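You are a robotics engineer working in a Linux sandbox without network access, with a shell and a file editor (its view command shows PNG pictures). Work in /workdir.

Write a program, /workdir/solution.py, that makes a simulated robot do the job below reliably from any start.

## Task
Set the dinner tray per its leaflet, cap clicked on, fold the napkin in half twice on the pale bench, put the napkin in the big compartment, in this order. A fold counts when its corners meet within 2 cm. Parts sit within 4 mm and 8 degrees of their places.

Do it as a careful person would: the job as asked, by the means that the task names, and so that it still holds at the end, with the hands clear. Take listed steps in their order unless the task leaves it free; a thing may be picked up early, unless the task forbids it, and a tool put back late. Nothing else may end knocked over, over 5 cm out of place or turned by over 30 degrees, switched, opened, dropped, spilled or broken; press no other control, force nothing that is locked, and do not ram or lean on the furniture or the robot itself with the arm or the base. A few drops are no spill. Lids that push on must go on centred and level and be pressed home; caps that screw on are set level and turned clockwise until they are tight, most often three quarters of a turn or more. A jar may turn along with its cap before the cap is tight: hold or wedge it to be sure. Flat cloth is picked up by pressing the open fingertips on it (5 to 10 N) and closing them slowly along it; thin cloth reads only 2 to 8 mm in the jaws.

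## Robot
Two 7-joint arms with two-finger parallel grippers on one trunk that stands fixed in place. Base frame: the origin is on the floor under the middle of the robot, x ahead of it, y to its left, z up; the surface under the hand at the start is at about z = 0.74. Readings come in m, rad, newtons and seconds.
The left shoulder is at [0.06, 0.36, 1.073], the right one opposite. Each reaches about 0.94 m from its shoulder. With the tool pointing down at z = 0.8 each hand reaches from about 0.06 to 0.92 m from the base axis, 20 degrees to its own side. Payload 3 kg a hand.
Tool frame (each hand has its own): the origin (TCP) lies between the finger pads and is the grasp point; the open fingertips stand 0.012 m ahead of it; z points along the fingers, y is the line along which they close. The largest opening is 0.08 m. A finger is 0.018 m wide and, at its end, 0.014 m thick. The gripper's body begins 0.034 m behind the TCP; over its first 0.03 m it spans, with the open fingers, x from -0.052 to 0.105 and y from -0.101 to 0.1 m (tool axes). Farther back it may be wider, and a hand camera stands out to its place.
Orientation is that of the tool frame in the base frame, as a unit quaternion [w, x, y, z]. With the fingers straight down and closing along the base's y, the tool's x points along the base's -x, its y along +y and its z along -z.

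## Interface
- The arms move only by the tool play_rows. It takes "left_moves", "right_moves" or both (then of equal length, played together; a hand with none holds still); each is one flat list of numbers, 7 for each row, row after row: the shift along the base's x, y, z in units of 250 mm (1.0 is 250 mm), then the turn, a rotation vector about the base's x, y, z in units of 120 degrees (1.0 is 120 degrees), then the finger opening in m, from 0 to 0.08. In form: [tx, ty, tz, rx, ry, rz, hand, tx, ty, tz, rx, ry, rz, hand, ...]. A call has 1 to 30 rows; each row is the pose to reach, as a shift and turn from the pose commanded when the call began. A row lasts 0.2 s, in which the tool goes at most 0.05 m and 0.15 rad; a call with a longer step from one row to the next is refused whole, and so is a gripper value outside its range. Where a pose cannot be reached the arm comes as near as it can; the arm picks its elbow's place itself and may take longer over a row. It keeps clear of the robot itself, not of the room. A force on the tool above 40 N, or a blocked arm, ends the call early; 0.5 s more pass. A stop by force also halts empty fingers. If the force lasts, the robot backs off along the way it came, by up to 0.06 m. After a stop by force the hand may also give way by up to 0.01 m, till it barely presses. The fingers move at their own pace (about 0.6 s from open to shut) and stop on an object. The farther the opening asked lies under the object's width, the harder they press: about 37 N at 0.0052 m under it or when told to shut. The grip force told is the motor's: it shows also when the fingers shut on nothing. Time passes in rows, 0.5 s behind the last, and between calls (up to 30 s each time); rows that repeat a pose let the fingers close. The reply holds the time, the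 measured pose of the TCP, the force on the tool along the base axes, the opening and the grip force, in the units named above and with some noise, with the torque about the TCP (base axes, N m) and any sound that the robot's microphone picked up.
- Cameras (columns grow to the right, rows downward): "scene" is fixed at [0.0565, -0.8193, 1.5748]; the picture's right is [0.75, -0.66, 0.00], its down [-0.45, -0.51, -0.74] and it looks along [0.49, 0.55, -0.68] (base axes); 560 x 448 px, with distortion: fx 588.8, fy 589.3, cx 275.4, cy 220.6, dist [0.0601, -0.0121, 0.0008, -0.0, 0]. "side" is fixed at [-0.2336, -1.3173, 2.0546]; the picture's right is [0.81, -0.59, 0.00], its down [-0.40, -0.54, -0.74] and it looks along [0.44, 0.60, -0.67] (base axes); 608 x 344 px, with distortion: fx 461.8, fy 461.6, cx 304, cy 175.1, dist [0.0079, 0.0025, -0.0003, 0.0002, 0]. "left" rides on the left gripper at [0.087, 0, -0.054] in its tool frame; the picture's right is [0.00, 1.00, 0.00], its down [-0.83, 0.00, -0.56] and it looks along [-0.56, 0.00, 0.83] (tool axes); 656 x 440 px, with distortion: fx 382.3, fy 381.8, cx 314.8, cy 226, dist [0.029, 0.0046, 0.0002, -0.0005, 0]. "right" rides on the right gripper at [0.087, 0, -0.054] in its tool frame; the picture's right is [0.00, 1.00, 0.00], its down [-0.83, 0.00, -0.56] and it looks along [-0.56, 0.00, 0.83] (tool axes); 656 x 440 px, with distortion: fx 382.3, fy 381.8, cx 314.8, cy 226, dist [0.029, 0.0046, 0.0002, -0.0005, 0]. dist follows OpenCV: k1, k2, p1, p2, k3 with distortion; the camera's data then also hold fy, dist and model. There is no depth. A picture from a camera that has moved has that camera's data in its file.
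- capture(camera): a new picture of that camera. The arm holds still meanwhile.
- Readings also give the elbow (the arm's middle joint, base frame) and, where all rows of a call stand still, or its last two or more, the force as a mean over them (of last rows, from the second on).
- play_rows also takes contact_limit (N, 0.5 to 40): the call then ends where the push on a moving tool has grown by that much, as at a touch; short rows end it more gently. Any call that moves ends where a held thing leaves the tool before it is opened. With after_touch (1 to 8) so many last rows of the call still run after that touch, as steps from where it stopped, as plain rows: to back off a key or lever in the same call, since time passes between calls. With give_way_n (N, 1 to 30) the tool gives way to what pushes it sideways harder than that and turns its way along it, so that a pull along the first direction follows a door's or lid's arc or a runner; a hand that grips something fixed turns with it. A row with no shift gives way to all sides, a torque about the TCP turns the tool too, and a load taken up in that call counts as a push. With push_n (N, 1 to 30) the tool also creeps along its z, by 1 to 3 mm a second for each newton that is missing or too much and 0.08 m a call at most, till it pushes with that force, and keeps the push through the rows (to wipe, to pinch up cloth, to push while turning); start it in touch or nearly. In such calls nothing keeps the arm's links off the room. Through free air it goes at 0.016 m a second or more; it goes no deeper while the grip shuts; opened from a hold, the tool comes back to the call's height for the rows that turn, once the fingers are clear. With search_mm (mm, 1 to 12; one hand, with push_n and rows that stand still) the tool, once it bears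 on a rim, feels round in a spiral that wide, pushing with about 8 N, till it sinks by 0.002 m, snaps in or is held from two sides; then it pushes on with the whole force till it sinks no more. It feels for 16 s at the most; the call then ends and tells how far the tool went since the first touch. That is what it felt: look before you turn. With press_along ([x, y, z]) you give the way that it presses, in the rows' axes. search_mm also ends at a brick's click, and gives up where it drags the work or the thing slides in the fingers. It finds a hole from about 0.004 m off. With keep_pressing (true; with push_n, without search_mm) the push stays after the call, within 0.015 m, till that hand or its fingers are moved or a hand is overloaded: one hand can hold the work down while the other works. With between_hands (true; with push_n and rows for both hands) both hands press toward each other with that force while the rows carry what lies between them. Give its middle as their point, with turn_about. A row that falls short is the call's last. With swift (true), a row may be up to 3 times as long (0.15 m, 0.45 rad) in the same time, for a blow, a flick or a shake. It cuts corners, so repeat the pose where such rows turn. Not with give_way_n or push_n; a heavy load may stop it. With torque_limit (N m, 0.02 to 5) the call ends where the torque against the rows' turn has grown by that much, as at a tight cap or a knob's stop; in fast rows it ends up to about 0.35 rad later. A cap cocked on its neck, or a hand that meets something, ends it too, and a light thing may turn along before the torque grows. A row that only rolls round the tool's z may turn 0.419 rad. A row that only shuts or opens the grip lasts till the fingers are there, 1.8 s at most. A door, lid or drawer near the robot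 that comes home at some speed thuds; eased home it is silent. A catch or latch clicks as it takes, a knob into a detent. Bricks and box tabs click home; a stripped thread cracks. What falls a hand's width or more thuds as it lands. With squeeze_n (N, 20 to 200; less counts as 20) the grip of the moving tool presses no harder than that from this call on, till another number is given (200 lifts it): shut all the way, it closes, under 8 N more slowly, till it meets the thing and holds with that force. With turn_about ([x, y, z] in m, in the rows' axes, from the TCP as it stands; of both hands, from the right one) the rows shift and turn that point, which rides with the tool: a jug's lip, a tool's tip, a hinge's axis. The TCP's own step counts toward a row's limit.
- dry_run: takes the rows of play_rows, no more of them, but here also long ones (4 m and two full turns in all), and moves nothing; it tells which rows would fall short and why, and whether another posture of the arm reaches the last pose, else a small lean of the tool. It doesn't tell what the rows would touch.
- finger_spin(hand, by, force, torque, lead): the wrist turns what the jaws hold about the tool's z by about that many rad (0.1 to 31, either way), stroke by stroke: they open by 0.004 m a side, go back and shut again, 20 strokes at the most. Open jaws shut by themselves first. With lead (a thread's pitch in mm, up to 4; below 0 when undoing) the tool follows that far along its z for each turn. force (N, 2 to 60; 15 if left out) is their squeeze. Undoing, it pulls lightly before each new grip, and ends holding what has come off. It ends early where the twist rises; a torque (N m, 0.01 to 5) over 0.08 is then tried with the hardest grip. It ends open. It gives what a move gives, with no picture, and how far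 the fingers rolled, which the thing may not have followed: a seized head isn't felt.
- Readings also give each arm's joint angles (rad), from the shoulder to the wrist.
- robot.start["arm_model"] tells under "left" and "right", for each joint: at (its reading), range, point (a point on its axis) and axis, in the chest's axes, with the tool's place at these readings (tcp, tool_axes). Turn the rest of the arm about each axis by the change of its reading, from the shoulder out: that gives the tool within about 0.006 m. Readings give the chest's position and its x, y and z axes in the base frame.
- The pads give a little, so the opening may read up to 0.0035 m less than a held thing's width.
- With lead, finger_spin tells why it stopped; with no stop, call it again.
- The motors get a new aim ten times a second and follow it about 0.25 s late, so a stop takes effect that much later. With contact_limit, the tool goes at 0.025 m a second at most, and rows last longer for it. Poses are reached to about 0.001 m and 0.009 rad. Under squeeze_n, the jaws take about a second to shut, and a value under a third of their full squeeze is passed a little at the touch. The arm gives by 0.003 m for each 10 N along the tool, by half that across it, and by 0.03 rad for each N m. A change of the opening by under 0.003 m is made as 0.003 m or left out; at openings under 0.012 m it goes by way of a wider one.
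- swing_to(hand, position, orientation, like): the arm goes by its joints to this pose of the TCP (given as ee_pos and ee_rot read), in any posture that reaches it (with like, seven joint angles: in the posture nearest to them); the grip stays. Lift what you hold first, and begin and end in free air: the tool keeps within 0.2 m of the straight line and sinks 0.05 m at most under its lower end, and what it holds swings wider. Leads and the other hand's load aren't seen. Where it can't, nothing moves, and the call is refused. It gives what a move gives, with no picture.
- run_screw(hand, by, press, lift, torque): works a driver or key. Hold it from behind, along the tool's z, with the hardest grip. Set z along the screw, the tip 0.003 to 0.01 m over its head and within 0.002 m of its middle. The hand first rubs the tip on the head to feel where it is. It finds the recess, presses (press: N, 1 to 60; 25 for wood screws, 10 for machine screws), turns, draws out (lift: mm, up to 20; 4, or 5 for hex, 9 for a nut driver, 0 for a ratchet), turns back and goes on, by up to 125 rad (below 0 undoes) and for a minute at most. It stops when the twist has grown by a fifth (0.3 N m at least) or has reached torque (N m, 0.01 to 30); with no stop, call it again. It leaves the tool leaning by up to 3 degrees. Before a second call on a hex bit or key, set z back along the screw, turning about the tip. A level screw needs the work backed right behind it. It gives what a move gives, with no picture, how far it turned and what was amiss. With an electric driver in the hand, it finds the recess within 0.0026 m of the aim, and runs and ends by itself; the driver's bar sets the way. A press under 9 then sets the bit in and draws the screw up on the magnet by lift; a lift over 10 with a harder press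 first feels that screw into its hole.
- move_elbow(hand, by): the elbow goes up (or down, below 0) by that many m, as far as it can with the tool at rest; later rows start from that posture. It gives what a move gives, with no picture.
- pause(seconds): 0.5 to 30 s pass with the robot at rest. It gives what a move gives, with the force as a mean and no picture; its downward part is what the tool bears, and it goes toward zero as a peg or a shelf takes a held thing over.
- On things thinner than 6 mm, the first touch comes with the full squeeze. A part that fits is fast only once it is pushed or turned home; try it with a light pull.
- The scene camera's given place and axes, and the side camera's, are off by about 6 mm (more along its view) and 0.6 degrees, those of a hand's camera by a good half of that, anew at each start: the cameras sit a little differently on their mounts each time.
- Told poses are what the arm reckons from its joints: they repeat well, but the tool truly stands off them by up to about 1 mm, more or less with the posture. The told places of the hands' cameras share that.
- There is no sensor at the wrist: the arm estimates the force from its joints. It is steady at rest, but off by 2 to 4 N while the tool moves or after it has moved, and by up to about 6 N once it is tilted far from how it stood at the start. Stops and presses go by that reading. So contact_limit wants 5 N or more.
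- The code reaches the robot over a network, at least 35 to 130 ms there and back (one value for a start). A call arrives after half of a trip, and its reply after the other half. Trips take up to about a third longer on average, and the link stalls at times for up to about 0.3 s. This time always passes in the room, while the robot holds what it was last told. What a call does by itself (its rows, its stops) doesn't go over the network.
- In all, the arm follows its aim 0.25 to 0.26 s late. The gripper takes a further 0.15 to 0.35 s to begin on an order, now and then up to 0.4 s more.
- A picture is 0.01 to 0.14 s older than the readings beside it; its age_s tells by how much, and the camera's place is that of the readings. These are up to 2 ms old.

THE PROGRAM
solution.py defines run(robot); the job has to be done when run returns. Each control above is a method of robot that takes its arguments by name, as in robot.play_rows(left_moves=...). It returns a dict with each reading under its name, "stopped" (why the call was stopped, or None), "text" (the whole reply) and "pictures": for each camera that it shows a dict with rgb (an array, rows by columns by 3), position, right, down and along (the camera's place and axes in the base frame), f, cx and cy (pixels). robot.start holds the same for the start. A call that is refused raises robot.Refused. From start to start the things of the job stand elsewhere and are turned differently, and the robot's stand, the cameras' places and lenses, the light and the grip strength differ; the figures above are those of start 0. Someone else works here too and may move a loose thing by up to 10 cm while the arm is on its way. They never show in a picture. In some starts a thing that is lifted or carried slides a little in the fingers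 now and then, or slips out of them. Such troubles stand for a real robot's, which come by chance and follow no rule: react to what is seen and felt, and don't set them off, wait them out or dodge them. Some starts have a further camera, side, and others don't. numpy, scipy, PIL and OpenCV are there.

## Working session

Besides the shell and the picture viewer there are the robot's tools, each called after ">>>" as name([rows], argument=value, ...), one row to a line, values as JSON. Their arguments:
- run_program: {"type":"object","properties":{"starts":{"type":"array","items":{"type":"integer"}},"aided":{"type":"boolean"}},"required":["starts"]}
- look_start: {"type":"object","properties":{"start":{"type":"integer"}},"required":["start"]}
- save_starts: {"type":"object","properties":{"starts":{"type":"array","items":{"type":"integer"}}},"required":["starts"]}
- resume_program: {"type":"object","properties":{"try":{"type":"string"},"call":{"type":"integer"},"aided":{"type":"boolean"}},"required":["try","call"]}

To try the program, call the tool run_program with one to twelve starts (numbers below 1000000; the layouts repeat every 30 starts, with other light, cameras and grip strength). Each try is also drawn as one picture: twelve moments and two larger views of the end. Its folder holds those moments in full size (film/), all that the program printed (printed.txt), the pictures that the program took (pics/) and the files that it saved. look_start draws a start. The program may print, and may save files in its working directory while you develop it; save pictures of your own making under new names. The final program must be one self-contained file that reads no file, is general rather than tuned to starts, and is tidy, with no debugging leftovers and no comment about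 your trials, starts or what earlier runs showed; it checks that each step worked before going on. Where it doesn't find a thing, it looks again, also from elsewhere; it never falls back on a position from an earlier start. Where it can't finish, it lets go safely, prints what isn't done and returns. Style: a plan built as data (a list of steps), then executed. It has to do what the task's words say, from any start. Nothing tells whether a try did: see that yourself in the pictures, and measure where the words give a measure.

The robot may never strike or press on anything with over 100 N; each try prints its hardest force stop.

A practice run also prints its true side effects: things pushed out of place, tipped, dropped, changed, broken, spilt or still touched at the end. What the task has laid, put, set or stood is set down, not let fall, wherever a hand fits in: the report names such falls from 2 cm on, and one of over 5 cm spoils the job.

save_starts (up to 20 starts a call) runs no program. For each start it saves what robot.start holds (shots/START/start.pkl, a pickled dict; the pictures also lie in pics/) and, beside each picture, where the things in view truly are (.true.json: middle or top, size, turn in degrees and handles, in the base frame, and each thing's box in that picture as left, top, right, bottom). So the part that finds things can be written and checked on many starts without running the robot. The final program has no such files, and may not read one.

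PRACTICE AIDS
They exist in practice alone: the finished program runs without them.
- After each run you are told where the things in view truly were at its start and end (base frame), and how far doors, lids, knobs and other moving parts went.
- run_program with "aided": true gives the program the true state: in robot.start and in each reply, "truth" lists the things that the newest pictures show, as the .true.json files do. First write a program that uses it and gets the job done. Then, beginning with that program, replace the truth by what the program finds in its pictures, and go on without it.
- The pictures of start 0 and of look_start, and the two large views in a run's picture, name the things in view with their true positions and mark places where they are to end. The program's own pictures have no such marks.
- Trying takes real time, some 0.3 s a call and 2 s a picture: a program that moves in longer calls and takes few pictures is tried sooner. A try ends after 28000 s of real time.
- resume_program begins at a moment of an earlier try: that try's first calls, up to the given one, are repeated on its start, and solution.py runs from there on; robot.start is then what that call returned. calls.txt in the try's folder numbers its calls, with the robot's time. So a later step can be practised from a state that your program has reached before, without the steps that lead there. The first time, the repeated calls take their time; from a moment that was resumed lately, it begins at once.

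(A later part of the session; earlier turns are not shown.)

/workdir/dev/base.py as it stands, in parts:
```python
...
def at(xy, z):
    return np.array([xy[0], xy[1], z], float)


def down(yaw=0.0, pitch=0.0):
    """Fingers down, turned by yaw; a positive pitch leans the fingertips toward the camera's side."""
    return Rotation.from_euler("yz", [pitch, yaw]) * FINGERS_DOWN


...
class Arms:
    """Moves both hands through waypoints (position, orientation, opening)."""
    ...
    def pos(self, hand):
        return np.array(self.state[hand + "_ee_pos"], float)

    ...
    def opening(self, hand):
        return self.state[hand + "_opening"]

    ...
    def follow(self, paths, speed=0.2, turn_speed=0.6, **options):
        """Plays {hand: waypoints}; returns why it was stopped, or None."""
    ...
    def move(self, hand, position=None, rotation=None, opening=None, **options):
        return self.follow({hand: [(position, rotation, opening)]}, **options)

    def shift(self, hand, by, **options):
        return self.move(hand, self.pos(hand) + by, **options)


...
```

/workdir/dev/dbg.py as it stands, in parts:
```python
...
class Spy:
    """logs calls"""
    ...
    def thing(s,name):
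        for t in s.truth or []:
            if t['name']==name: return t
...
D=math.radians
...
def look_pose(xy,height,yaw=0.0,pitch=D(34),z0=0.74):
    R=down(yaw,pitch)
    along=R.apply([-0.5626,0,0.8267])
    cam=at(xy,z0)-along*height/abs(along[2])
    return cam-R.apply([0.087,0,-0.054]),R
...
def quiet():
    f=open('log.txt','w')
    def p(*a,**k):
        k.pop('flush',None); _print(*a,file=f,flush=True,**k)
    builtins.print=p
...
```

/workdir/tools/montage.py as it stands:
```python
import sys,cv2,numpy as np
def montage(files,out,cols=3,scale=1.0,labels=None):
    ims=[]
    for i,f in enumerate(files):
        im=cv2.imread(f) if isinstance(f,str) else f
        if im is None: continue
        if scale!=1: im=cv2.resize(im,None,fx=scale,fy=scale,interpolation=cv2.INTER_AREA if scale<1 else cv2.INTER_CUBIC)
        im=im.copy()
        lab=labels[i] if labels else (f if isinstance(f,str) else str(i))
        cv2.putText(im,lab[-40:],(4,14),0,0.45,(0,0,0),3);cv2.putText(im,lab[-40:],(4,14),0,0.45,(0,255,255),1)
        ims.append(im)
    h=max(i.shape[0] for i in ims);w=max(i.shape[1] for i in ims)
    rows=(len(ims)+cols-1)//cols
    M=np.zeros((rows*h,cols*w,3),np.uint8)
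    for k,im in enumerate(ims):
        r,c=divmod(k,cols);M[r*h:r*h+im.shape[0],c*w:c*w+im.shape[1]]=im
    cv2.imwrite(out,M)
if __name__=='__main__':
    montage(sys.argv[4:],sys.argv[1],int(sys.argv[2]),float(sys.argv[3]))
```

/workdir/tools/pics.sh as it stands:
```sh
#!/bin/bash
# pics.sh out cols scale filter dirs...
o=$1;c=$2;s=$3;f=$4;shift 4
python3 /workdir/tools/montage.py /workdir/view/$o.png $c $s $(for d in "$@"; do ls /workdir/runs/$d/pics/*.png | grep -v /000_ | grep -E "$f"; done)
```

View /workdir/view/m1.png

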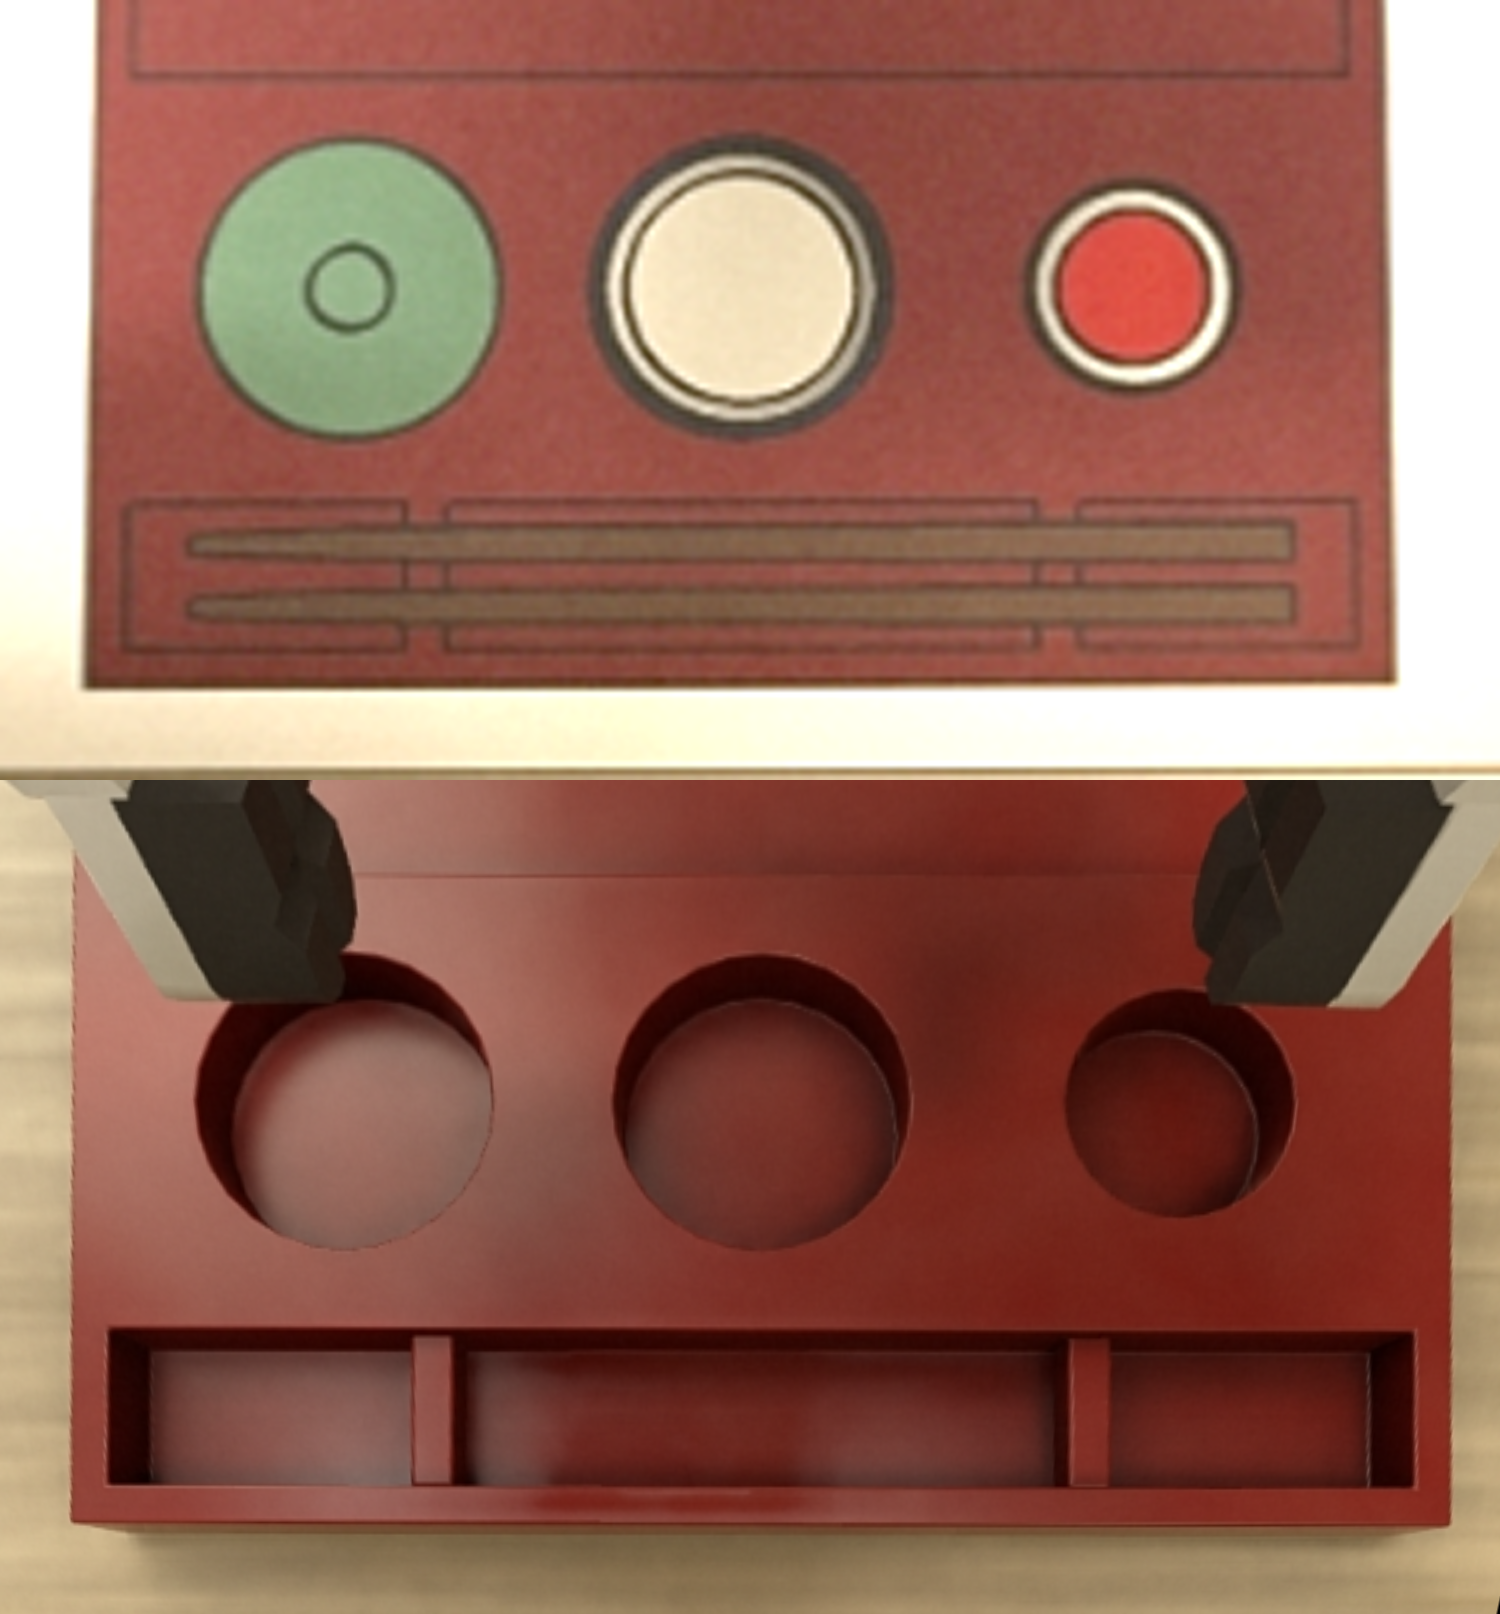

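```bash
cd /workdir
cat > solution.py <<'E'
import sys; sys.path.insert(0,'/workdir/dev')
from dbg import *
def run(robot):
    quiet(); robot=Spy(robot); A=Arms(robot); h='right'
    rec=[]
    def cap(tag,c=h):
        r=robot.capture(camera=c); rec.append((tag,c,r['pictures'][c],r['truth'],{k:v for k,v in r.items() if k not in('pictures','truth')}))
        pickle.dump(rec,open('rec.pkl','wb')); return r
    def where(n): return np.array(robot.thing(n)['centre'])
    off=np.array(robot.thing('big compartment')['top'])-[0.576,-0.525,0.745]
    T=np.array([0.521,-0.525])+off[:2]
    A.move('left',[0.45,0.45,1.08],down(0))
    A.move(h,*look_pose([0.55,-0.45],0.45)); cap('survey_tray')
    for yaw,pit,ht in [(0,25,0.30),(90,15,0.26),(-70,15,0.26)]:
        if yaw<0: A.move(h,A.pos(h),down(D(10),D(15)))
        A.move(h,*look_pose(T+[-0.03,0],ht,D(yaw),D(pit))); cap('tray')
    A.move(h,*look_pose([0.55,-0.15],0.45)); cap('survey_mid')
    A.move(h,*look_pose([0.48,0.05],0.36,D(40),D(20))); cap('survey_parts')
    W={'cup':T+[-0.093,0.075],'dish':T+[-0.093,0],'flask':T+[-0.093,-0.075]}
    jobs=[('tea cup',0.055,0.08,90,W['cup'],0.745,90),('dipping dish',0.0265,0.08,-45,W['dish'],0.745,90),('tea cup lid',0.030,0.04,30,W['cup'],0.811,0),
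      ('vinegar flask',0.043,0.07,45,W['flask'],0.745,90),('flask cap',0.015,0.06,45,W['flask'],0.803,90),('walnut chopstick',0.0145,0.02,90,T+[-0.142,0],0.7545,90),('walnut chopstick',0.0145,0.02,90,T+[-0.154,0],0.7545,90)]
    for name,gz,op,yaw,goal,gfoot,yaw2 in jobs:
      for attempt in range(2):
        print('JOB',name)
        def find():
            c=[t for t in robot.truth if t['name']==name and t['centre'][1]>T[1]+0.13]
            return min(c,key=lambda t:-t['centre'][0]) if c else None
        A.move(h,*look_pose([0.48,0.05],0.30,D(40),D(20)),op); cap('parts')
        t=find()
        if t is None: print('gone'); break
        if 'chop' in name: yaw=t['yaw']+180
        if 'dish' in name: yaw=50
        p=at(t['centre'],t['foot_top_z'][0]+gz)
        A.move(h,p+[0,0,0.07],down(D(yaw)),op); cap('hover '+name)
        t2=find()
        if t2 and np.linalg.norm(np.array(t2['centre'])-t['centre'])>0.003:
            print('MOVED',t,t2); t=t2; p=at(t['centre'],t['foot_top_z'][0]+gz)
            if 'chop' in name: yaw=t['yaw']+180
            A.move(h,p+[0,0,0.07],down(D(yaw)),op)
        A.move(h,p,speed=0.1); cap('around '+name); print(find())
        A.follow({h:[(None,None,0)]*2},squeeze_n=40)
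        q=at(goal,gfoot+gz)
        z=max(0.835+gz,q[2]+0.02)
        why=A.follow({h:[(at(p,z),),(at(q,z),down(D(yaw2)))]})
        cap('held '+name); print([t for t in robot.truth if t['name']==name])
        if why: print('WHY',why); A.move(h,A.pos(h)+[0,0,0.03],None,op); continue
        A.move(h,q+[0,0,0.02],speed=0.1); A.move(h,q+[0,0,0.018])
        cap('preplace '+name)
        if 'cap' in name:
            A.move(h,q-[0,0,0.02],speed=0.025,contact_limit=6)
            A.follow({h:[(None,)]*8},push_n=25)
        elif 'chop' in name and goal[0]<T[0]-0.15:
            A.move(h,q+[0,0,0.0045],speed=0.025,contact_limit=6)
        else: A.move(h,q-[0,0,0.005],speed=0.025,contact_limit=6)
        A.move(h,None,None,min(op,A.opening(h)+0.015))
        A.shift(h,[0,0,0.07]); cap('placed '+name); print([t for t in robot.truth if t['name']==name])
        break
    A.move(h,*look_pose(T+[-0.05,0],0.3,0,D(30)),0.08); cap('end')
E
```

```text
(no output)
```

>>> run_program(starts=[0,2,7,9,10,20], aided=true)

```text
start 0: the program ran to its end; ended at 169 s after 129 calls; force stops 0; side effects: none; picture: runs/010_start0/film.png
truly, at the start (base frame, m): tea cup middle [0.459, 0.168, 0.78], turned -90.0 degrees; dipping dish middle [0.459, 0.086, 0.757], turned -90.0 degrees; vinegar flask middle [0.459, 0.01, 0.779], turned -90.0 degrees; tea cup lid middle [0.537, 0.128, 0.758], turned -90.0 degrees; walnut chopstick middle [0.37, 0.088, 0.759], turned -90.0 degrees; walnut chopstick middle [0.404, 0.088, 0.759], turned -90.0 degrees; flask cap middle [0.537, 0.038, 0.754], turned -90.0 degrees; napkin middle [0.672, 0.264, 0.757], its own corners [[0.613, 0.327, 0.741], [0.594, 0.187, 0.741], [0.751, 0.198, 0.741], [0.734, 0.344, 0.741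]], 25% lying open; pale bench top [0.696, -0.25, 0.74], turned -90.0 degrees; big compartment top [0.576, -0.525, 0.745], turned -90.0 degrees; bamboo peg middle [0.597, 0.525, 0.791], turned -90.0 degrees; bamboo peg middle [0.553, 0.525, 0.791], turned -90.0 degrees; bamboo peg middle [0.509, 0.525, 0.791], turned -90.0 degrees; chopstick cup middle [0.686, 0.548, 0.79], turned -90.0 degrees; bamboo peg middle [0.597, 0.57, 0.791], turned -90.0 degrees; bamboo peg middle [0.465, 0.525, 0.791], turned -90.0 degrees
truly, at the end (base frame, m): tea cup middle [0.426, -0.456, 0.778], turned -53.0 degrees; dipping dish middle [0.43, -0.53, 0.764], turned -41.0 degrees; vinegar flask middle [0.43, -0.6, 0.78], turned -45.0 degrees; tea cup lid middle [0.429, -0.51, 0.787], turned -113.0 degrees; walnut chopstick middle [0.367, -0.527, 0.757], turned -90.0 degrees; walnut chopstick middle [0.381, -0.527, 0.757], turned -90.0 degrees; flask cap middle [0.43, -0.6, 0.816], turned -45.0 degrees; napkin middle [0.672, 0.264, 0.757], its own corners [[0.613, 0.327, 0.741], [0.594, 0.187, 0.741], [0.751, 0.198, 0.741], [0.734, 0.344, 0.741]], 25% lying open; pale bench top [0.696, -0.25, 0.74], turned -90.0 degrees; big compartment top [0.577, -0.525, 0.745], turned -90.0 degrees; dinner tray middle [0.522, -0.525, 0.748], turned -90.0 degrees; bamboo peg middle [0.553, 0.525, 0.791], turned -90.0 degrees; bamboo peg middle [0.597, 0.525, 0.791], turned -90.0 degrees; peg block middle [0.531, 0.547, 0.749], turned -90.0 degrees; chopstick cup middle [0.686, 0.548, 0.79], turned -90.0 degrees

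start 2: the program ran to its end; ended at 164 s after 129 calls; force stops 0; side effects: none; picture: runs/010_start2/film.png
truly, at the start (base frame, m): tea cup middle [0.449, 0.182, 0.78], turned -95.0 degrees; dipping dish middle [0.442, 0.1, 0.757], turned -95.0 degrees; vinegar flask middle [0.435, 0.024, 0.779], turned -95.0 degrees; tea cup lid middle [0.523, 0.135, 0.758], turned -95.0 degrees; walnut chopstick middle [0.353, 0.109, 0.759], turned -95.0 degrees; walnut chopstick middle [0.387, 0.107, 0.759], turned -95.0 degrees; flask cap middle [0.515, 0.045, 0.754], turned -95.0 degrees; napkin middle [0.672, 0.264, 0.757], its own corners [[0.613, 0.327, 0.741], [0.594, 0.187, 0.741], [0.751, 0.198, 0.741], [0.734, 0.344, 0.741]], 25% lying open; pale bench top [0.696, -0.25, 0.74], turned -90.0 degrees; big compartment top [0.576, -0.525, 0.745], turned -90.0 degrees; dinner tray leaflet middle [0.768, -0.142, 0.873], turned -82.0 degrees; grey prep tray middle [0.445, 0.102, 0.748], turned -95.0 degrees; bamboo peg middle [0.509, 0.525, 0.791], turned -90.0 degrees; bamboo peg middle [0.553, 0.525, 0.791], turned -90.0 degrees; bamboo peg middle [0.465, 0.525, 0.791], turned -90.0 degrees; bamboo peg middle [0.597, 0.525, 0.791], turned -90.0 degrees
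truly, at the end (base frame, m): tea cup middle [0.428, -0.454, 0.781], turned -118.0 degrees; dipping dish middle [0.427, -0.526, 0.764], turned -44.0 degrees; vinegar flask middle [0.428, -0.599, 0.78], turned -52.0 degrees; tea cup lid middle [0.427, -0.495, 0.798], turned -154.0 degrees; walnut chopstick middle [0.367, -0.526, 0.757], turned -90.0 degrees; walnut chopstick middle [0.383, -0.525, 0.757], turned -90.0 degrees; flask cap middle [0.428, -0.599, 0.816], turned -51.0 degrees; napkin middle [0.672, 0.264, 0.757], its own corners [[0.613, 0.327, 0.741], [0.594, 0.187, 0.741], [0.751, 0.198, 0.741], [0.734, 0.344, 0.741]], 25% lying open; big compartment top [0.576, -0.525, 0.745], turned -90.0 degrees; dinner tray middle [0.521, -0.525, 0.748], turned -90.0 degrees; bamboo peg middle [0.465, 0.525, 0.791], turned -90.0 degrees; bamboo peg middle [0.509, 0.525, 0.791], turned -90.0 degrees; bamboo peg middle [0.465, 0.57, 0.791], turned -90.0 degrees; bamboo peg middle [0.553, 0.525, 0.791], turned -90.0 degrees; bamboo peg middle [0.509, 0.57, 0.791], turned -90.0 degrees; bamboo peg middle [0.553, 0.57, 0.791], turned -90.0 degrees

start 7: the program ran to its end; ended at 172 s after 130 calls; force stops 0; side effects: none; picture: runs/010_start7/film.png
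truly, at the start (base frame, m): tea cup middle [0.453, 0.169, 0.78], turned -91.0 degrees; dipping dish middle [0.451, 0.087, 0.757], turned -91.0 degrees; vinegar flask middle [0.449, 0.011, 0.779], turned -91.0 degrees; tea cup lid middle [0.53, 0.127, 0.758], turned -91.0 degrees; walnut chopstick middle [0.362, 0.091, 0.759], turned -91.0 degrees; walnut chopstick middle [0.396, 0.09, 0.759], turned -91.0 degrees; flask cap middle [0.528, 0.037, 0.754], turned -91.0 degrees; napkin middle [0.672, 0.265, 0.757], its own corners [[0.613, 0.327, 0.741], [0.594, 0.187, 0.741], [0.751, 0.199, 0.741], [0.734, 0.344, 0.741]], 25% lying open; pale bench top [0.696, -0.25, 0.74], turned -90.0 degrees; big compartment top [0.576, -0.525, 0.745], turned -90.0 degrees; dinner tray leaflet middle [0.846, -0.253, 0.873], turned -84.0 degrees; grey prep tray middle [0.454, 0.089, 0.748], turned -91.0 degrees; dinner tray middle [0.521, -0.525, 0.748], turned -90.0 degrees; chopstick cup middle [0.686, 0.548, 0.79], turned -90.0 degrees
truly, at the end (base frame, m): tea cup middle [0.434, -0.459, 0.779], turned -50.0 degrees; dipping dish middle [0.442, -0.525, 0.758], turned -54.0 degrees; vinegar flask middle [0.441, -0.601, 0.78], turned -70.0 degrees; tea cup lid middle [0.39, -0.505, 0.771], turned -84.0 degrees; walnut chopstick middle [0.374, -0.526, 0.767], turned -90.0 degrees; walnut chopstick middle [0.377, -0.529, 0.76], turned -79.0 degrees; flask cap middle [0.441, -0.601, 0.816], turned -47.0 degrees; napkin middle [0.672, 0.265, 0.757], its own corners [[0.613, 0.327, 0.741], [0.594, 0.187, 0.741], [0.751, 0.199, 0.741], [0.734, 0.344, 0.741]], 25% lying open; pale bench top [0.696, -0.25, 0.74], turned -90.0 degrees; big compartment top [0.59, -0.526, 0.745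], turned -90.0 degrees; dinner tray middle [0.535, -0.525, 0.748], turned -90.0 degrees; chopstick cup middle [0.686, 0.548, 0.79], turned -90.0 degrees

start 9: the program ran to its end; ended at 163 s after 129 calls; force stops 0; side effects: none; picture: runs/010_start9/film.png
truly, at the start (base frame, m): tea cup middle [0.429, 0.186, 0.78], turned -89.0 degrees; dipping dish middle [0.43, 0.104, 0.757], turned -89.0 degrees; vinegar flask middle [0.431, 0.028, 0.779], turned -89.0 degrees; tea cup lid middle [0.507, 0.147, 0.758], turned -89.0 degrees; walnut chopstick middle [0.341, 0.105, 0.759], turned -89.0 degrees; walnut chopstick middle [0.375, 0.105, 0.759], turned -89.0 degrees; flask cap middle [0.508, 0.057, 0.754], turned -89.0 degrees; napkin middle [0.672, 0.265, 0.757], its own corners [[0.613, 0.327, 0.741], [0.594, 0.187, 0.741], [0.751, 0.199, 0.741], [0.734, 0.344, 0.741]], 25% lying open; pale bench top [0.696, -0.25, 0.74], turned -90.0 degrees; big compartment top [0.576, -0.525, 0.745], turned -90.0 degrees; dinner tray leaflet middle [0.87, -0.243, 0.873], turned -84.0 degrees; bamboo peg middle [0.597, 0.525, 0.791], turned -90.0 degrees; bamboo peg middle [0.553, 0.525, 0.791], turned -90.0 degrees; dinner tray middle [0.521, -0.525, 0.748], turned -90.0 degrees; bamboo peg middle [0.509, 0.525, 0.791], turned -90.0 degrees; chopstick cup middle [0.686, 0.548, 0.79], turned -90.0 degrees
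truly, at the end (base frame, m): tea cup middle [0.444, -0.461, 0.779], turned -130.0 degrees; dipping dish middle [0.431, -0.525, 0.758], turned -48.0 degrees; vinegar flask middle [0.43, -0.6, 0.78], turned -45.0 degrees; tea cup lid middle [0.469, -0.495, 0.794], turned -142.0 degrees; walnut chopstick middle [0.368, -0.525, 0.757], turned -90.0 degrees; walnut chopstick middle [0.38, -0.524, 0.757], turned -90.0 degrees; flask cap middle [0.43, -0.6, 0.816], turned -45.0 degrees; napkin middle [0.672, 0.265, 0.757], its own corners [[0.613, 0.327, 0.741], [0.594, 0.187, 0.741], [0.751, 0.199, 0.741], [0.734, 0.344, 0.741]], 25% lying open; pale bench top [0.696, -0.25, 0.74], turned -90.0 degrees; big compartment top [0.579, -0.525, 0.745], turned -90.0 degrees; dinner tray middle [0.524, -0.525, 0.748], turned -90.0 degrees; bamboo peg middle [0.465, 0.525, 0.791], turned -90.0 degrees; bamboo peg middle [0.509, 0.525, 0.791], turned -90.0 degrees; bamboo peg middle [0.465, 0.57, 0.791], turned -90.0 degrees; bamboo peg middle [0.553, 0.525, 0.791], turned -90.0 degrees; bamboo peg middle [0.509, 0.57, 0.791], turned -90.0 degrees

start 10: the program ran to its end; ended at 163 s after 130 calls; force stops 2, the hardest at 40 N; side effects: none; picture: runs/010_start10/film.png
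truly, at the start (base frame, m): tea cup middle [0.456, 0.187, 0.78], turned -95.0 degrees; dipping dish middle [0.448, 0.105, 0.757], turned -95.0 degrees; vinegar flask middle [0.441, 0.03, 0.779], turned -95.0 degrees; tea cup lid middle [0.53, 0.14, 0.758], turned -95.0 degrees; walnut chopstick middle [0.36, 0.116, 0.759], turned -95.0 degrees; walnut chopstick middle [0.394, 0.112, 0.759], turned -95.0 degrees; flask cap middle [0.521, 0.05, 0.754], turned -95.0 degrees; napkin middle [0.672, 0.265, 0.757], its own corners [[0.613, 0.327, 0.741], [0.594, 0.187, 0.741], [0.751, 0.199, 0.741], [0.734, 0.344, 0.741]], 25% lying open; pale bench top [0.696, -0.25, 0.74], turned -90.0 degrees; big compartment top [0.576, -0.525, 0.745], turned -90.0 degrees; grey prep tray middle [0.451, 0.107, 0.748], turned -95.0 degrees; bamboo peg middle [0.597, 0.525, 0.791], turned -90.0 degrees; bamboo peg middle [0.553, 0.525, 0.791], turned -90.0 degrees; bamboo peg middle [0.509, 0.525, 0.791], turned -90.0 degrees; dinner tray middle [0.521, -0.525, 0.748], turned -90.0 degrees; bamboo peg middle [0.465, 0.525, 0.791], turned -90.0 degrees
truly, at the end (base frame, m): tea cup middle [0.43, -0.454, 0.781], turned -121.0 degrees; dipping dish middle [0.429, -0.525, 0.763], turned -50.0 degrees; vinegar flask middle [0.43, -0.6, 0.78], turned -50.0 degrees; tea cup lid middle [0.427, -0.495, 0.799], turned -160.0 degrees; walnut chopstick middle [0.367, -0.526, 0.757], turned -90.0 degrees; walnut chopstick middle [0.381, -0.525, 0.757], turned -90.0 degrees; flask cap middle [0.479, 0.13, 0.754], turned -99.0 degrees; napkin middle [0.672, 0.265, 0.757], its own corners [[0.613, 0.327, 0.741], [0.594, 0.187, 0.741], [0.751, 0.199, 0.741], [0.734, 0.344, 0.741]], 25% lying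 open; pale bench top [0.696, -0.25, 0.74], turned -90.0 degrees; big compartment top [0.578, -0.524, 0.745], turned -90.0 degrees; dinner tray middle [0.523, -0.525, 0.748], turned -90.0 degrees; bamboo peg middle [0.465, 0.525, 0.791], turned -90.0 degrees; bamboo peg middle [0.509, 0.525, 0.791], turned -90.0 degrees; bamboo peg middle [0.465, 0.57, 0.791], turned -90.0 degrees; bamboo peg middle [0.553, 0.525, 0.791], turned -90.0 degrees; bamboo peg middle [0.509, 0.57, 0.791], turned -90.0 degrees

start 20: the program ran to its end; ended at 164 s after 129 calls; force stops 0; side effects: none; picture: runs/010_start20/film.png
truly, at the start (base frame, m): tea cup middle [0.495, 0.222, 0.78], turned -86.0 degrees; dipping dish middle [0.5, 0.14, 0.757], turned -86.0 degrees; vinegar flask middle [0.505, 0.064, 0.779], turned -86.0 degrees; tea cup lid middle [0.576, 0.187, 0.758], turned -86.0 degrees; walnut chopstick middle [0.411, 0.137, 0.759], turned -86.0 degrees; walnut chopstick middle [0.445, 0.139, 0.759], turned -86.0 degrees; flask cap middle [0.581, 0.097, 0.754], turned -86.0 degrees; napkin middle [0.722, 0.315, 0.757], its own corners [[0.663, 0.377, 0.741], [0.644, 0.237, 0.741], [0.801, 0.249, 0.741], [0.784, 0.394, 0.741]], 25% lying open; pale bench top [0.746, -0.2, 0.74], turned -90.0 degrees; big compartment top [0.626, -0.475, 0.745], turned -90.0 degrees; grey prep tray middle [0.503, 0.142, 0.748], turned -86.0 degrees; bamboo peg middle [0.515, 0.575, 0.791], turned -90.0 degrees; bamboo peg middle [0.559, 0.575, 0.791], turned -90.0 degrees; bamboo peg middle [0.603, 0.575, 0.791], turned -90.0 degrees; bamboo peg middle [0.647, 0.575, 0.791], turned -90.0 degrees; bamboo peg middle [0.515, 0.62, 0.791], turned -90.0 degrees
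truly, at the end (base frame, m): tea cup middle [0.479, -0.407, 0.779], turned -51.0 degrees; dipping dish middle [0.482, -0.473, 0.769], turned -33.0 degrees; vinegar flask middle [0.48, -0.549, 0.78], turned -41.0 degrees; tea cup lid middle [0.486, -0.447, 0.794], turned -121.0 degrees; walnut chopstick middle [0.417, -0.475, 0.757], turned -90.0 degrees; walnut chopstick middle [0.434, -0.474, 0.757], turned -90.0 degrees; flask cap middle [0.48, -0.549, 0.816], turned -42.0 degrees; napkin middle [0.722, 0.315, 0.757], its own corners [[0.663, 0.377, 0.741], [0.644, 0.237, 0.741], [0.801, 0.249, 0.741], [0.784, 0.394, 0.741]], 25% lying open; pale bench top [0.746, -0.2, 0.74], turned -90.0 degrees; big compartment top [0.627, -0.475, 0.745], turned -90.0 degrees; dinner tray middle [0.572, -0.475, 0.748], turned -90.0 degrees; bamboo peg middle [0.515, 0.575, 0.791], turned -90.0 degrees; bamboo peg middle [0.559, 0.575, 0.791], turned -90.0 degrees; bamboo peg middle [0.515, 0.62, 0.791], turned -90.0 degrees; bamboo peg middle [0.603, 0.575, 0.791], turned -90.0 degrees; bamboo peg middle [0.559, 0.62, 0.791], turned -90.0 degrees
```

```bash
cd /workdir; grep -E "MOVED|WHY|SHORT|gone|hardest|click|thud|sound" runs/010*/log.txt | cut -c1-380 | head -30; grep -E "JOB|contact_limit|squeeze|push_n" runs/010_start0/log.txt | cut -c1-150
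```

```text
runs/010_start10/log.txt:MOVED {'name': 'flask cap', 'centre': [0.521, 0.05, 0.754], 'size': [0.03, 0.03, 0.02], 'yaw': -95.0, 'tilt': 0, 'foot_top_z': [0.744, 0.764]} {'name': 'flask cap', 'centre': [0.489, 0.108, 0.754], 'size': [0.03, 0.03, 0.02], 'yaw': -97.0, 'tilt': 0, 'foot_top_z': [0.744, 0.764]}
runs/010_start10/log.txt:  #84 play_rows {} rt=1.9 t=104.2 | r[4] [0.4891, 0.1086, 0.7765] F[-1.7, 0.5, 3.7] o=0.0598 g=0.1 || stops so far: 1, the hardest at 40 N / stopped in row 4 (right hand): the force on the tool passed its limit at 40 N (the readings are from after the stop); the commanded pose is now the measured one
runs/010_start10/log.txt:  #86 play_rows {'squeeze_n': 40} rt=1.4 t=105.9 | r[2] [0.489, 0.1087, 0.7765] F[-1.3, 1.2, 0.6] o=0.0 g=16.7 || stops so far: 1, the hardest at 40 N
runs/010_start10/log.txt:  #87 play_rows {} rt=4.6 t=111.2 | r[20] [0.4293, -0.5996, 0.8497] F[-0.6, 0.2, 1.3] o=0.0 g=16.9 || stops so far: 1, the hardest at 40 N
runs/010_start10/log.txt:  #89 play_rows {} rt=1.1 t=112.8 | r[1] [0.4266, -0.6008, 0.8382] F[-1.8, 0.6, 1.2] o=0.0 g=15.9 || stops so far: 1, the hardest at 40 N
runs/010_start10/log.txt:  #90 play_rows {} rt=1.2 t=113.6 | r[1] [0.4279, -0.5999, 0.8361] F[-3.3, -0.2, 1.1] o=0.0 g=16.4 || stops so far: 1, the hardest at 40 N
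runs/010_start10/log.txt:  #92 play_rows {'contact_limit': 6} rt=1.5 t=115.0 | r[8] [0.4278, -0.6, 0.8275] F[-0.4, -0.7, 3.2] o=0.0 g=16.4 || stops so far: 1, the hardest at 40 N / stopped in row 4 (right hand): touch
runs/010_start10/log.txt:  #93 play_rows {'push_n': 25} rt=2.1 t=116.6 | r[8] [0.4283, -0.6004, 0.8274] F[-3.8, 0.2, 7.3] o=0.0099 g=0.3 || stops so far: 2, the hardest at 40 N / stopped in row 6 (right hand): the force on the tool passed its limit at 40 N (the readings are from after the stop); the commanded pose is now the measured one
runs/010_start10/log.txt:  #94 play_rows {} rt=1.7 t=118.2 | r[1] [0.4284, -0.6002, 0.8275] F[-1.4, 0.4, 1.4] o=0.0251 g=0.0 || stops so far: 2, the hardest at 40 N
runs/010_start10/log.txt:  #95 play_rows {} rt=0.7 t=119.1 | r[2] [0.4284, -0.6007, 0.8966] F[-0.1, -0.5, -0.2] o=0.0251 g=0.0 || stops so far: 2, the hardest at 40 N
runs/010_start10/log.txt:  #97 play_rows {} rt=4.1 t=123.4 | r[17] [0.4702, 0.0419, 0.9593] F[-0.5, -0.5, -0.3] o=0.0201 g=0.1 || stops so far: 2, the hardest at 40 N
runs/010_start10/log.txt:  #99 play_rows {} rt=1.8 t=125.6 | r[8] [0.3945, 0.1118, 0.8409] F[-1.6, 0.7, 2.1] o=0.0201 g=0.0 || stops so far: 2, the hardest at 40 N
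runs/010_start10/log.txt:  #101 play_rows {} rt=1.1 t=127.1 | r[4] [0.3938, 0.1114, 0.7706] F[-0.9, -0.2, 2.7] o=0.0201 g=0.0 || stops so far: 2, the hardest at 40 N
runs/010_start10/log.txt:  #103 play_rows {'squeeze_n': 40} rt=1.7 t=128.9 | r[2] [0.3936, 0.1115, 0.7708] F[-2.4, -0.5, 1.9] o=0.0056 g=26.7 || stops so far: 2, the hardest at 40 N
runs/010_start10/log.txt:  #104 play_rows {} rt=4.4 t=133.2 | r[18] [0.3786, -0.5247, 0.8489] F[-1.9, 1.1, 0.3] o=0.0056 g=27.0 || stops so far: 2, the hardest at 40 N
runs/010_start10/log.txt:  #106 play_rows {} rt=1.6 t=134.6 | r[3] [0.3801, -0.5248, 0.7896] F[-0.7, -1.4, 2.2] o=0.0056 g=27.6 || stops so far: 2, the hardest at 40 N
runs/010_start10/log.txt:  #107 play_rows {} rt=0.8 t=135.3 | r[1] [0.3782, -0.5247, 0.787] F[-3.4, -0.8, 2.3] o=0.0056 g=27.1 || stops so far: 2, the hardest at 40 N
runs/010_start10/log.txt:  #109 play_rows {'contact_limit': 6} rt=2.3 t=136.9 | r[5] [0.379, -0.5257, 0.7764] F[-1.6, 1.0, 2.1] o=0.0056 g=26.9 || stops so far: 2, the hardest at 40 N / stopped in row 4 (right hand): touch
runs/010_start10/log.txt:  #110 play_rows {} rt=1.5 t=138.1 | r[1] [0.3781, -0.5253, 0.7767] F[-2.7, -1.4, 5.4] o=0.0192 g=0.0 || stops so far: 2, the hardest at 40 N
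runs/010_start10/log.txt:  #111 play_rows {} rt=1.4 t=139.4 | r[2] [0.3782, -0.5245, 0.8459] F[-0.7, 0.6, 1.1] o=0.0198 g=0.1 || stops so far: 2, the hardest at 40 N
runs/010_start10/log.txt:  #113 play_rows {} rt=3.7 t=143.3 | r[15] [0.4703, 0.0411, 0.9594] F[-0.3, 0.6, 0.6] o=0.0198 g=0.0 || stops so far: 2, the hardest at 40 N
runs/010_start10/log.txt:  #115 play_rows {} rt=2.2 t=145.6 | r[8] [0.3604, 0.1158, 0.8408] F[-1.9, 0.5, 2.3] o=0.0198 g=0.1 || stops so far: 2, the hardest at 40 N
runs/010_start10/log.txt:  #117 play_rows {} rt=1.1 t=147.1 | r[4] [0.3598, 0.1163, 0.7706] F[-1.6, -0.1, 1.5] o=0.0198 g=0.1 || stops so far: 2, the hardest at 40 N
runs/010_start10/log.txt:  #119 play_rows {'squeeze_n': 40} rt=1.8 t=148.8 | r[2] [0.3599, 0.1162, 0.7707] F[-1.9, -0.4, 1.1] o=0.0056 g=27.4 || stops so far: 2, the hardest at 40 N
runs/010_start10/log.txt:  #120 play_rows {} rt=4.9 t=153.3 | r[19] [0.3666, -0.5251, 0.8488] F[-1.6, -0.2, 0.5] o=0.0056 g=27.5 || stops so far: 2, the hardest at 40 N
runs/010_start10/log.txt:  #122 play_rows {} rt=2.3 t=154.9 | r[3] [0.3671, -0.5246, 0.7893] F[-3.4, 0.5, -0.4] o=0.0056 g=27.2 || stops so far: 2, the hardest at 40 N
runs/010_start10/log.txt:  #123 play_rows {} rt=1.2 t=155.6 | r[1] [0.3673, -0.5247, 0.7871] F[-2.5, 0.3, 1.0] o=0.0056 g=27.2 || stops so far: 2, the hardest at 40 N
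runs/010_start10/log.txt:  #125 play_rows {'contact_limit': 6} rt=1.6 t=156.9 | r[3] [0.3669, -0.5253, 0.7738] F[-1.3, 2.6, 1.5] o=0.0056 g=27.1 || stops so far: 2, the hardest at 40 N
runs/010_start10/log.txt:  #126 play_rows {} rt=1.2 t=158.1 | r[1] [0.367, -0.5254, 0.7736] F[-1.3, 2.5, 1.8] o=0.0198 g=0.1 || stops so far: 2, the hardest at 40 N
runs/010_start10/log.txt:  #127 play_rows {} rt=1.5 t=159.8 | r[2] [0.367, -0.5253, 0.8442] F[-0.8, 0.1, 0.7] o=0.0198 g=0.0 || stops so far: 2, the hardest at 40 N
JOB tea cup
  #21 play_rows {'squeeze_n': 40} rt=2.8 t=27.1 | r[2] [0.4592, 0.1683, 0.7986] F[0.4, -0.8, -0.1] o=0.0546 g=36.6
  #27 play_rows {'contact_limit': 6} rt=2.5 t=35.6 | r[5] [0.4285, -0.4499, 0.7995] F[0.5, -0.2, 0.9] o=0.0546 g=36.9 || stopped in row 5 (right hand)
JOB dipping dish
  #37 play_rows {'squeeze_n': 40} rt=4.6 t=48.7 | r[2] [0.4593, 0.087, 0.7701] F[-0.5, -1.3, 0.0] o=0.0558 g=36.8
  #43 play_rows {'contact_limit': 6} rt=3.0 t=58.8 | r[5] [0.4286, -0.525, 0.7719] F[-0.7, -1.0, 2.2] o=0.0558 g=36.7 || stopped in row 5 (right hand)
JOB tea cup lid
  #53 play_rows {'squeeze_n': 40} rt=1.9 t=69.2 | r[2] [0.5367, 0.1279, 0.7749] F[0.7, -0.9, 0.2] o=0.0147 g=37.1
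  #59 play_rows {'contact_limit': 6} rt=2.8 t=77.0 | r[5] [0.428, -0.4502, 0.8407] F[0.1, -1.0, 1.3] o=0.0147 g=36.8 || stopped in row 5 (right hand):
JOB vinegar flask
  #69 play_rows {'squeeze_n': 40} rt=2.4 t=87.8 | r[2] [0.459, 0.0092, 0.7869] F[0.9, -1.3, -0.1] o=0.0378 g=36.6
  #75 play_rows {'contact_limit': 6} rt=3.0 t=97.9 | r[5] [0.4276, -0.5997, 0.7882] F[-0.1, -0.5, 0.9] o=0.0378 g=36.7 || stopped in row 5 (right hand
JOB flask cap
  #85 play_rows {'squeeze_n': 40} rt=1.9 t=109.2 | r[2] [0.538, 0.038, 0.7596] F[-0.7, -0.1, 1.4] o=0.0288 g=36.8
  #91 play_rows {'contact_limit': 6} rt=2.2 t=118.5 | r[8] [0.4282, -0.6001, 0.8285] F[0.1, 0.4, 0.3] o=0.0288 g=36.7 || stopped in row 4 (right hand)
  #92 play_rows {'push_n': 25} rt=5.4 t=120.7 | r[8] [0.4284, -0.6002, 0.8206] F[-4.4, 3.0, 25.5] o=0.0288 g=37.2 || heard: snap
JOB walnut chopstick
  #102 play_rows {'squeeze_n': 40} rt=1.3 t=135.1 | r[2] [0.4042, 0.0891, 0.7707] F[0.7, -1.3, -0.1] o=0.0054 g=37.1
  #108 play_rows {'contact_limit': 6} rt=2.9 t=143.4 | r[5] [0.3796, -0.5258, 0.7733] F[-1.6, -1.5, 3.0] o=0.0054 g=36.5 || stopped in row 5 (right ha
JOB walnut chopstick
  #118 play_rows {'squeeze_n': 40} rt=1.3 t=155.2 | r[2] [0.3697, 0.0886, 0.7692] F[-0.1, -0.8, 1.3] o=0.0054 g=37.1
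  #124 play_rows {'contact_limit': 6} rt=1.6 t=163.3 | r[3] [0.3666, -0.5256, 0.7731] F[-0.2, -0.8, 0.5] o=0.0054 g=37.1
```

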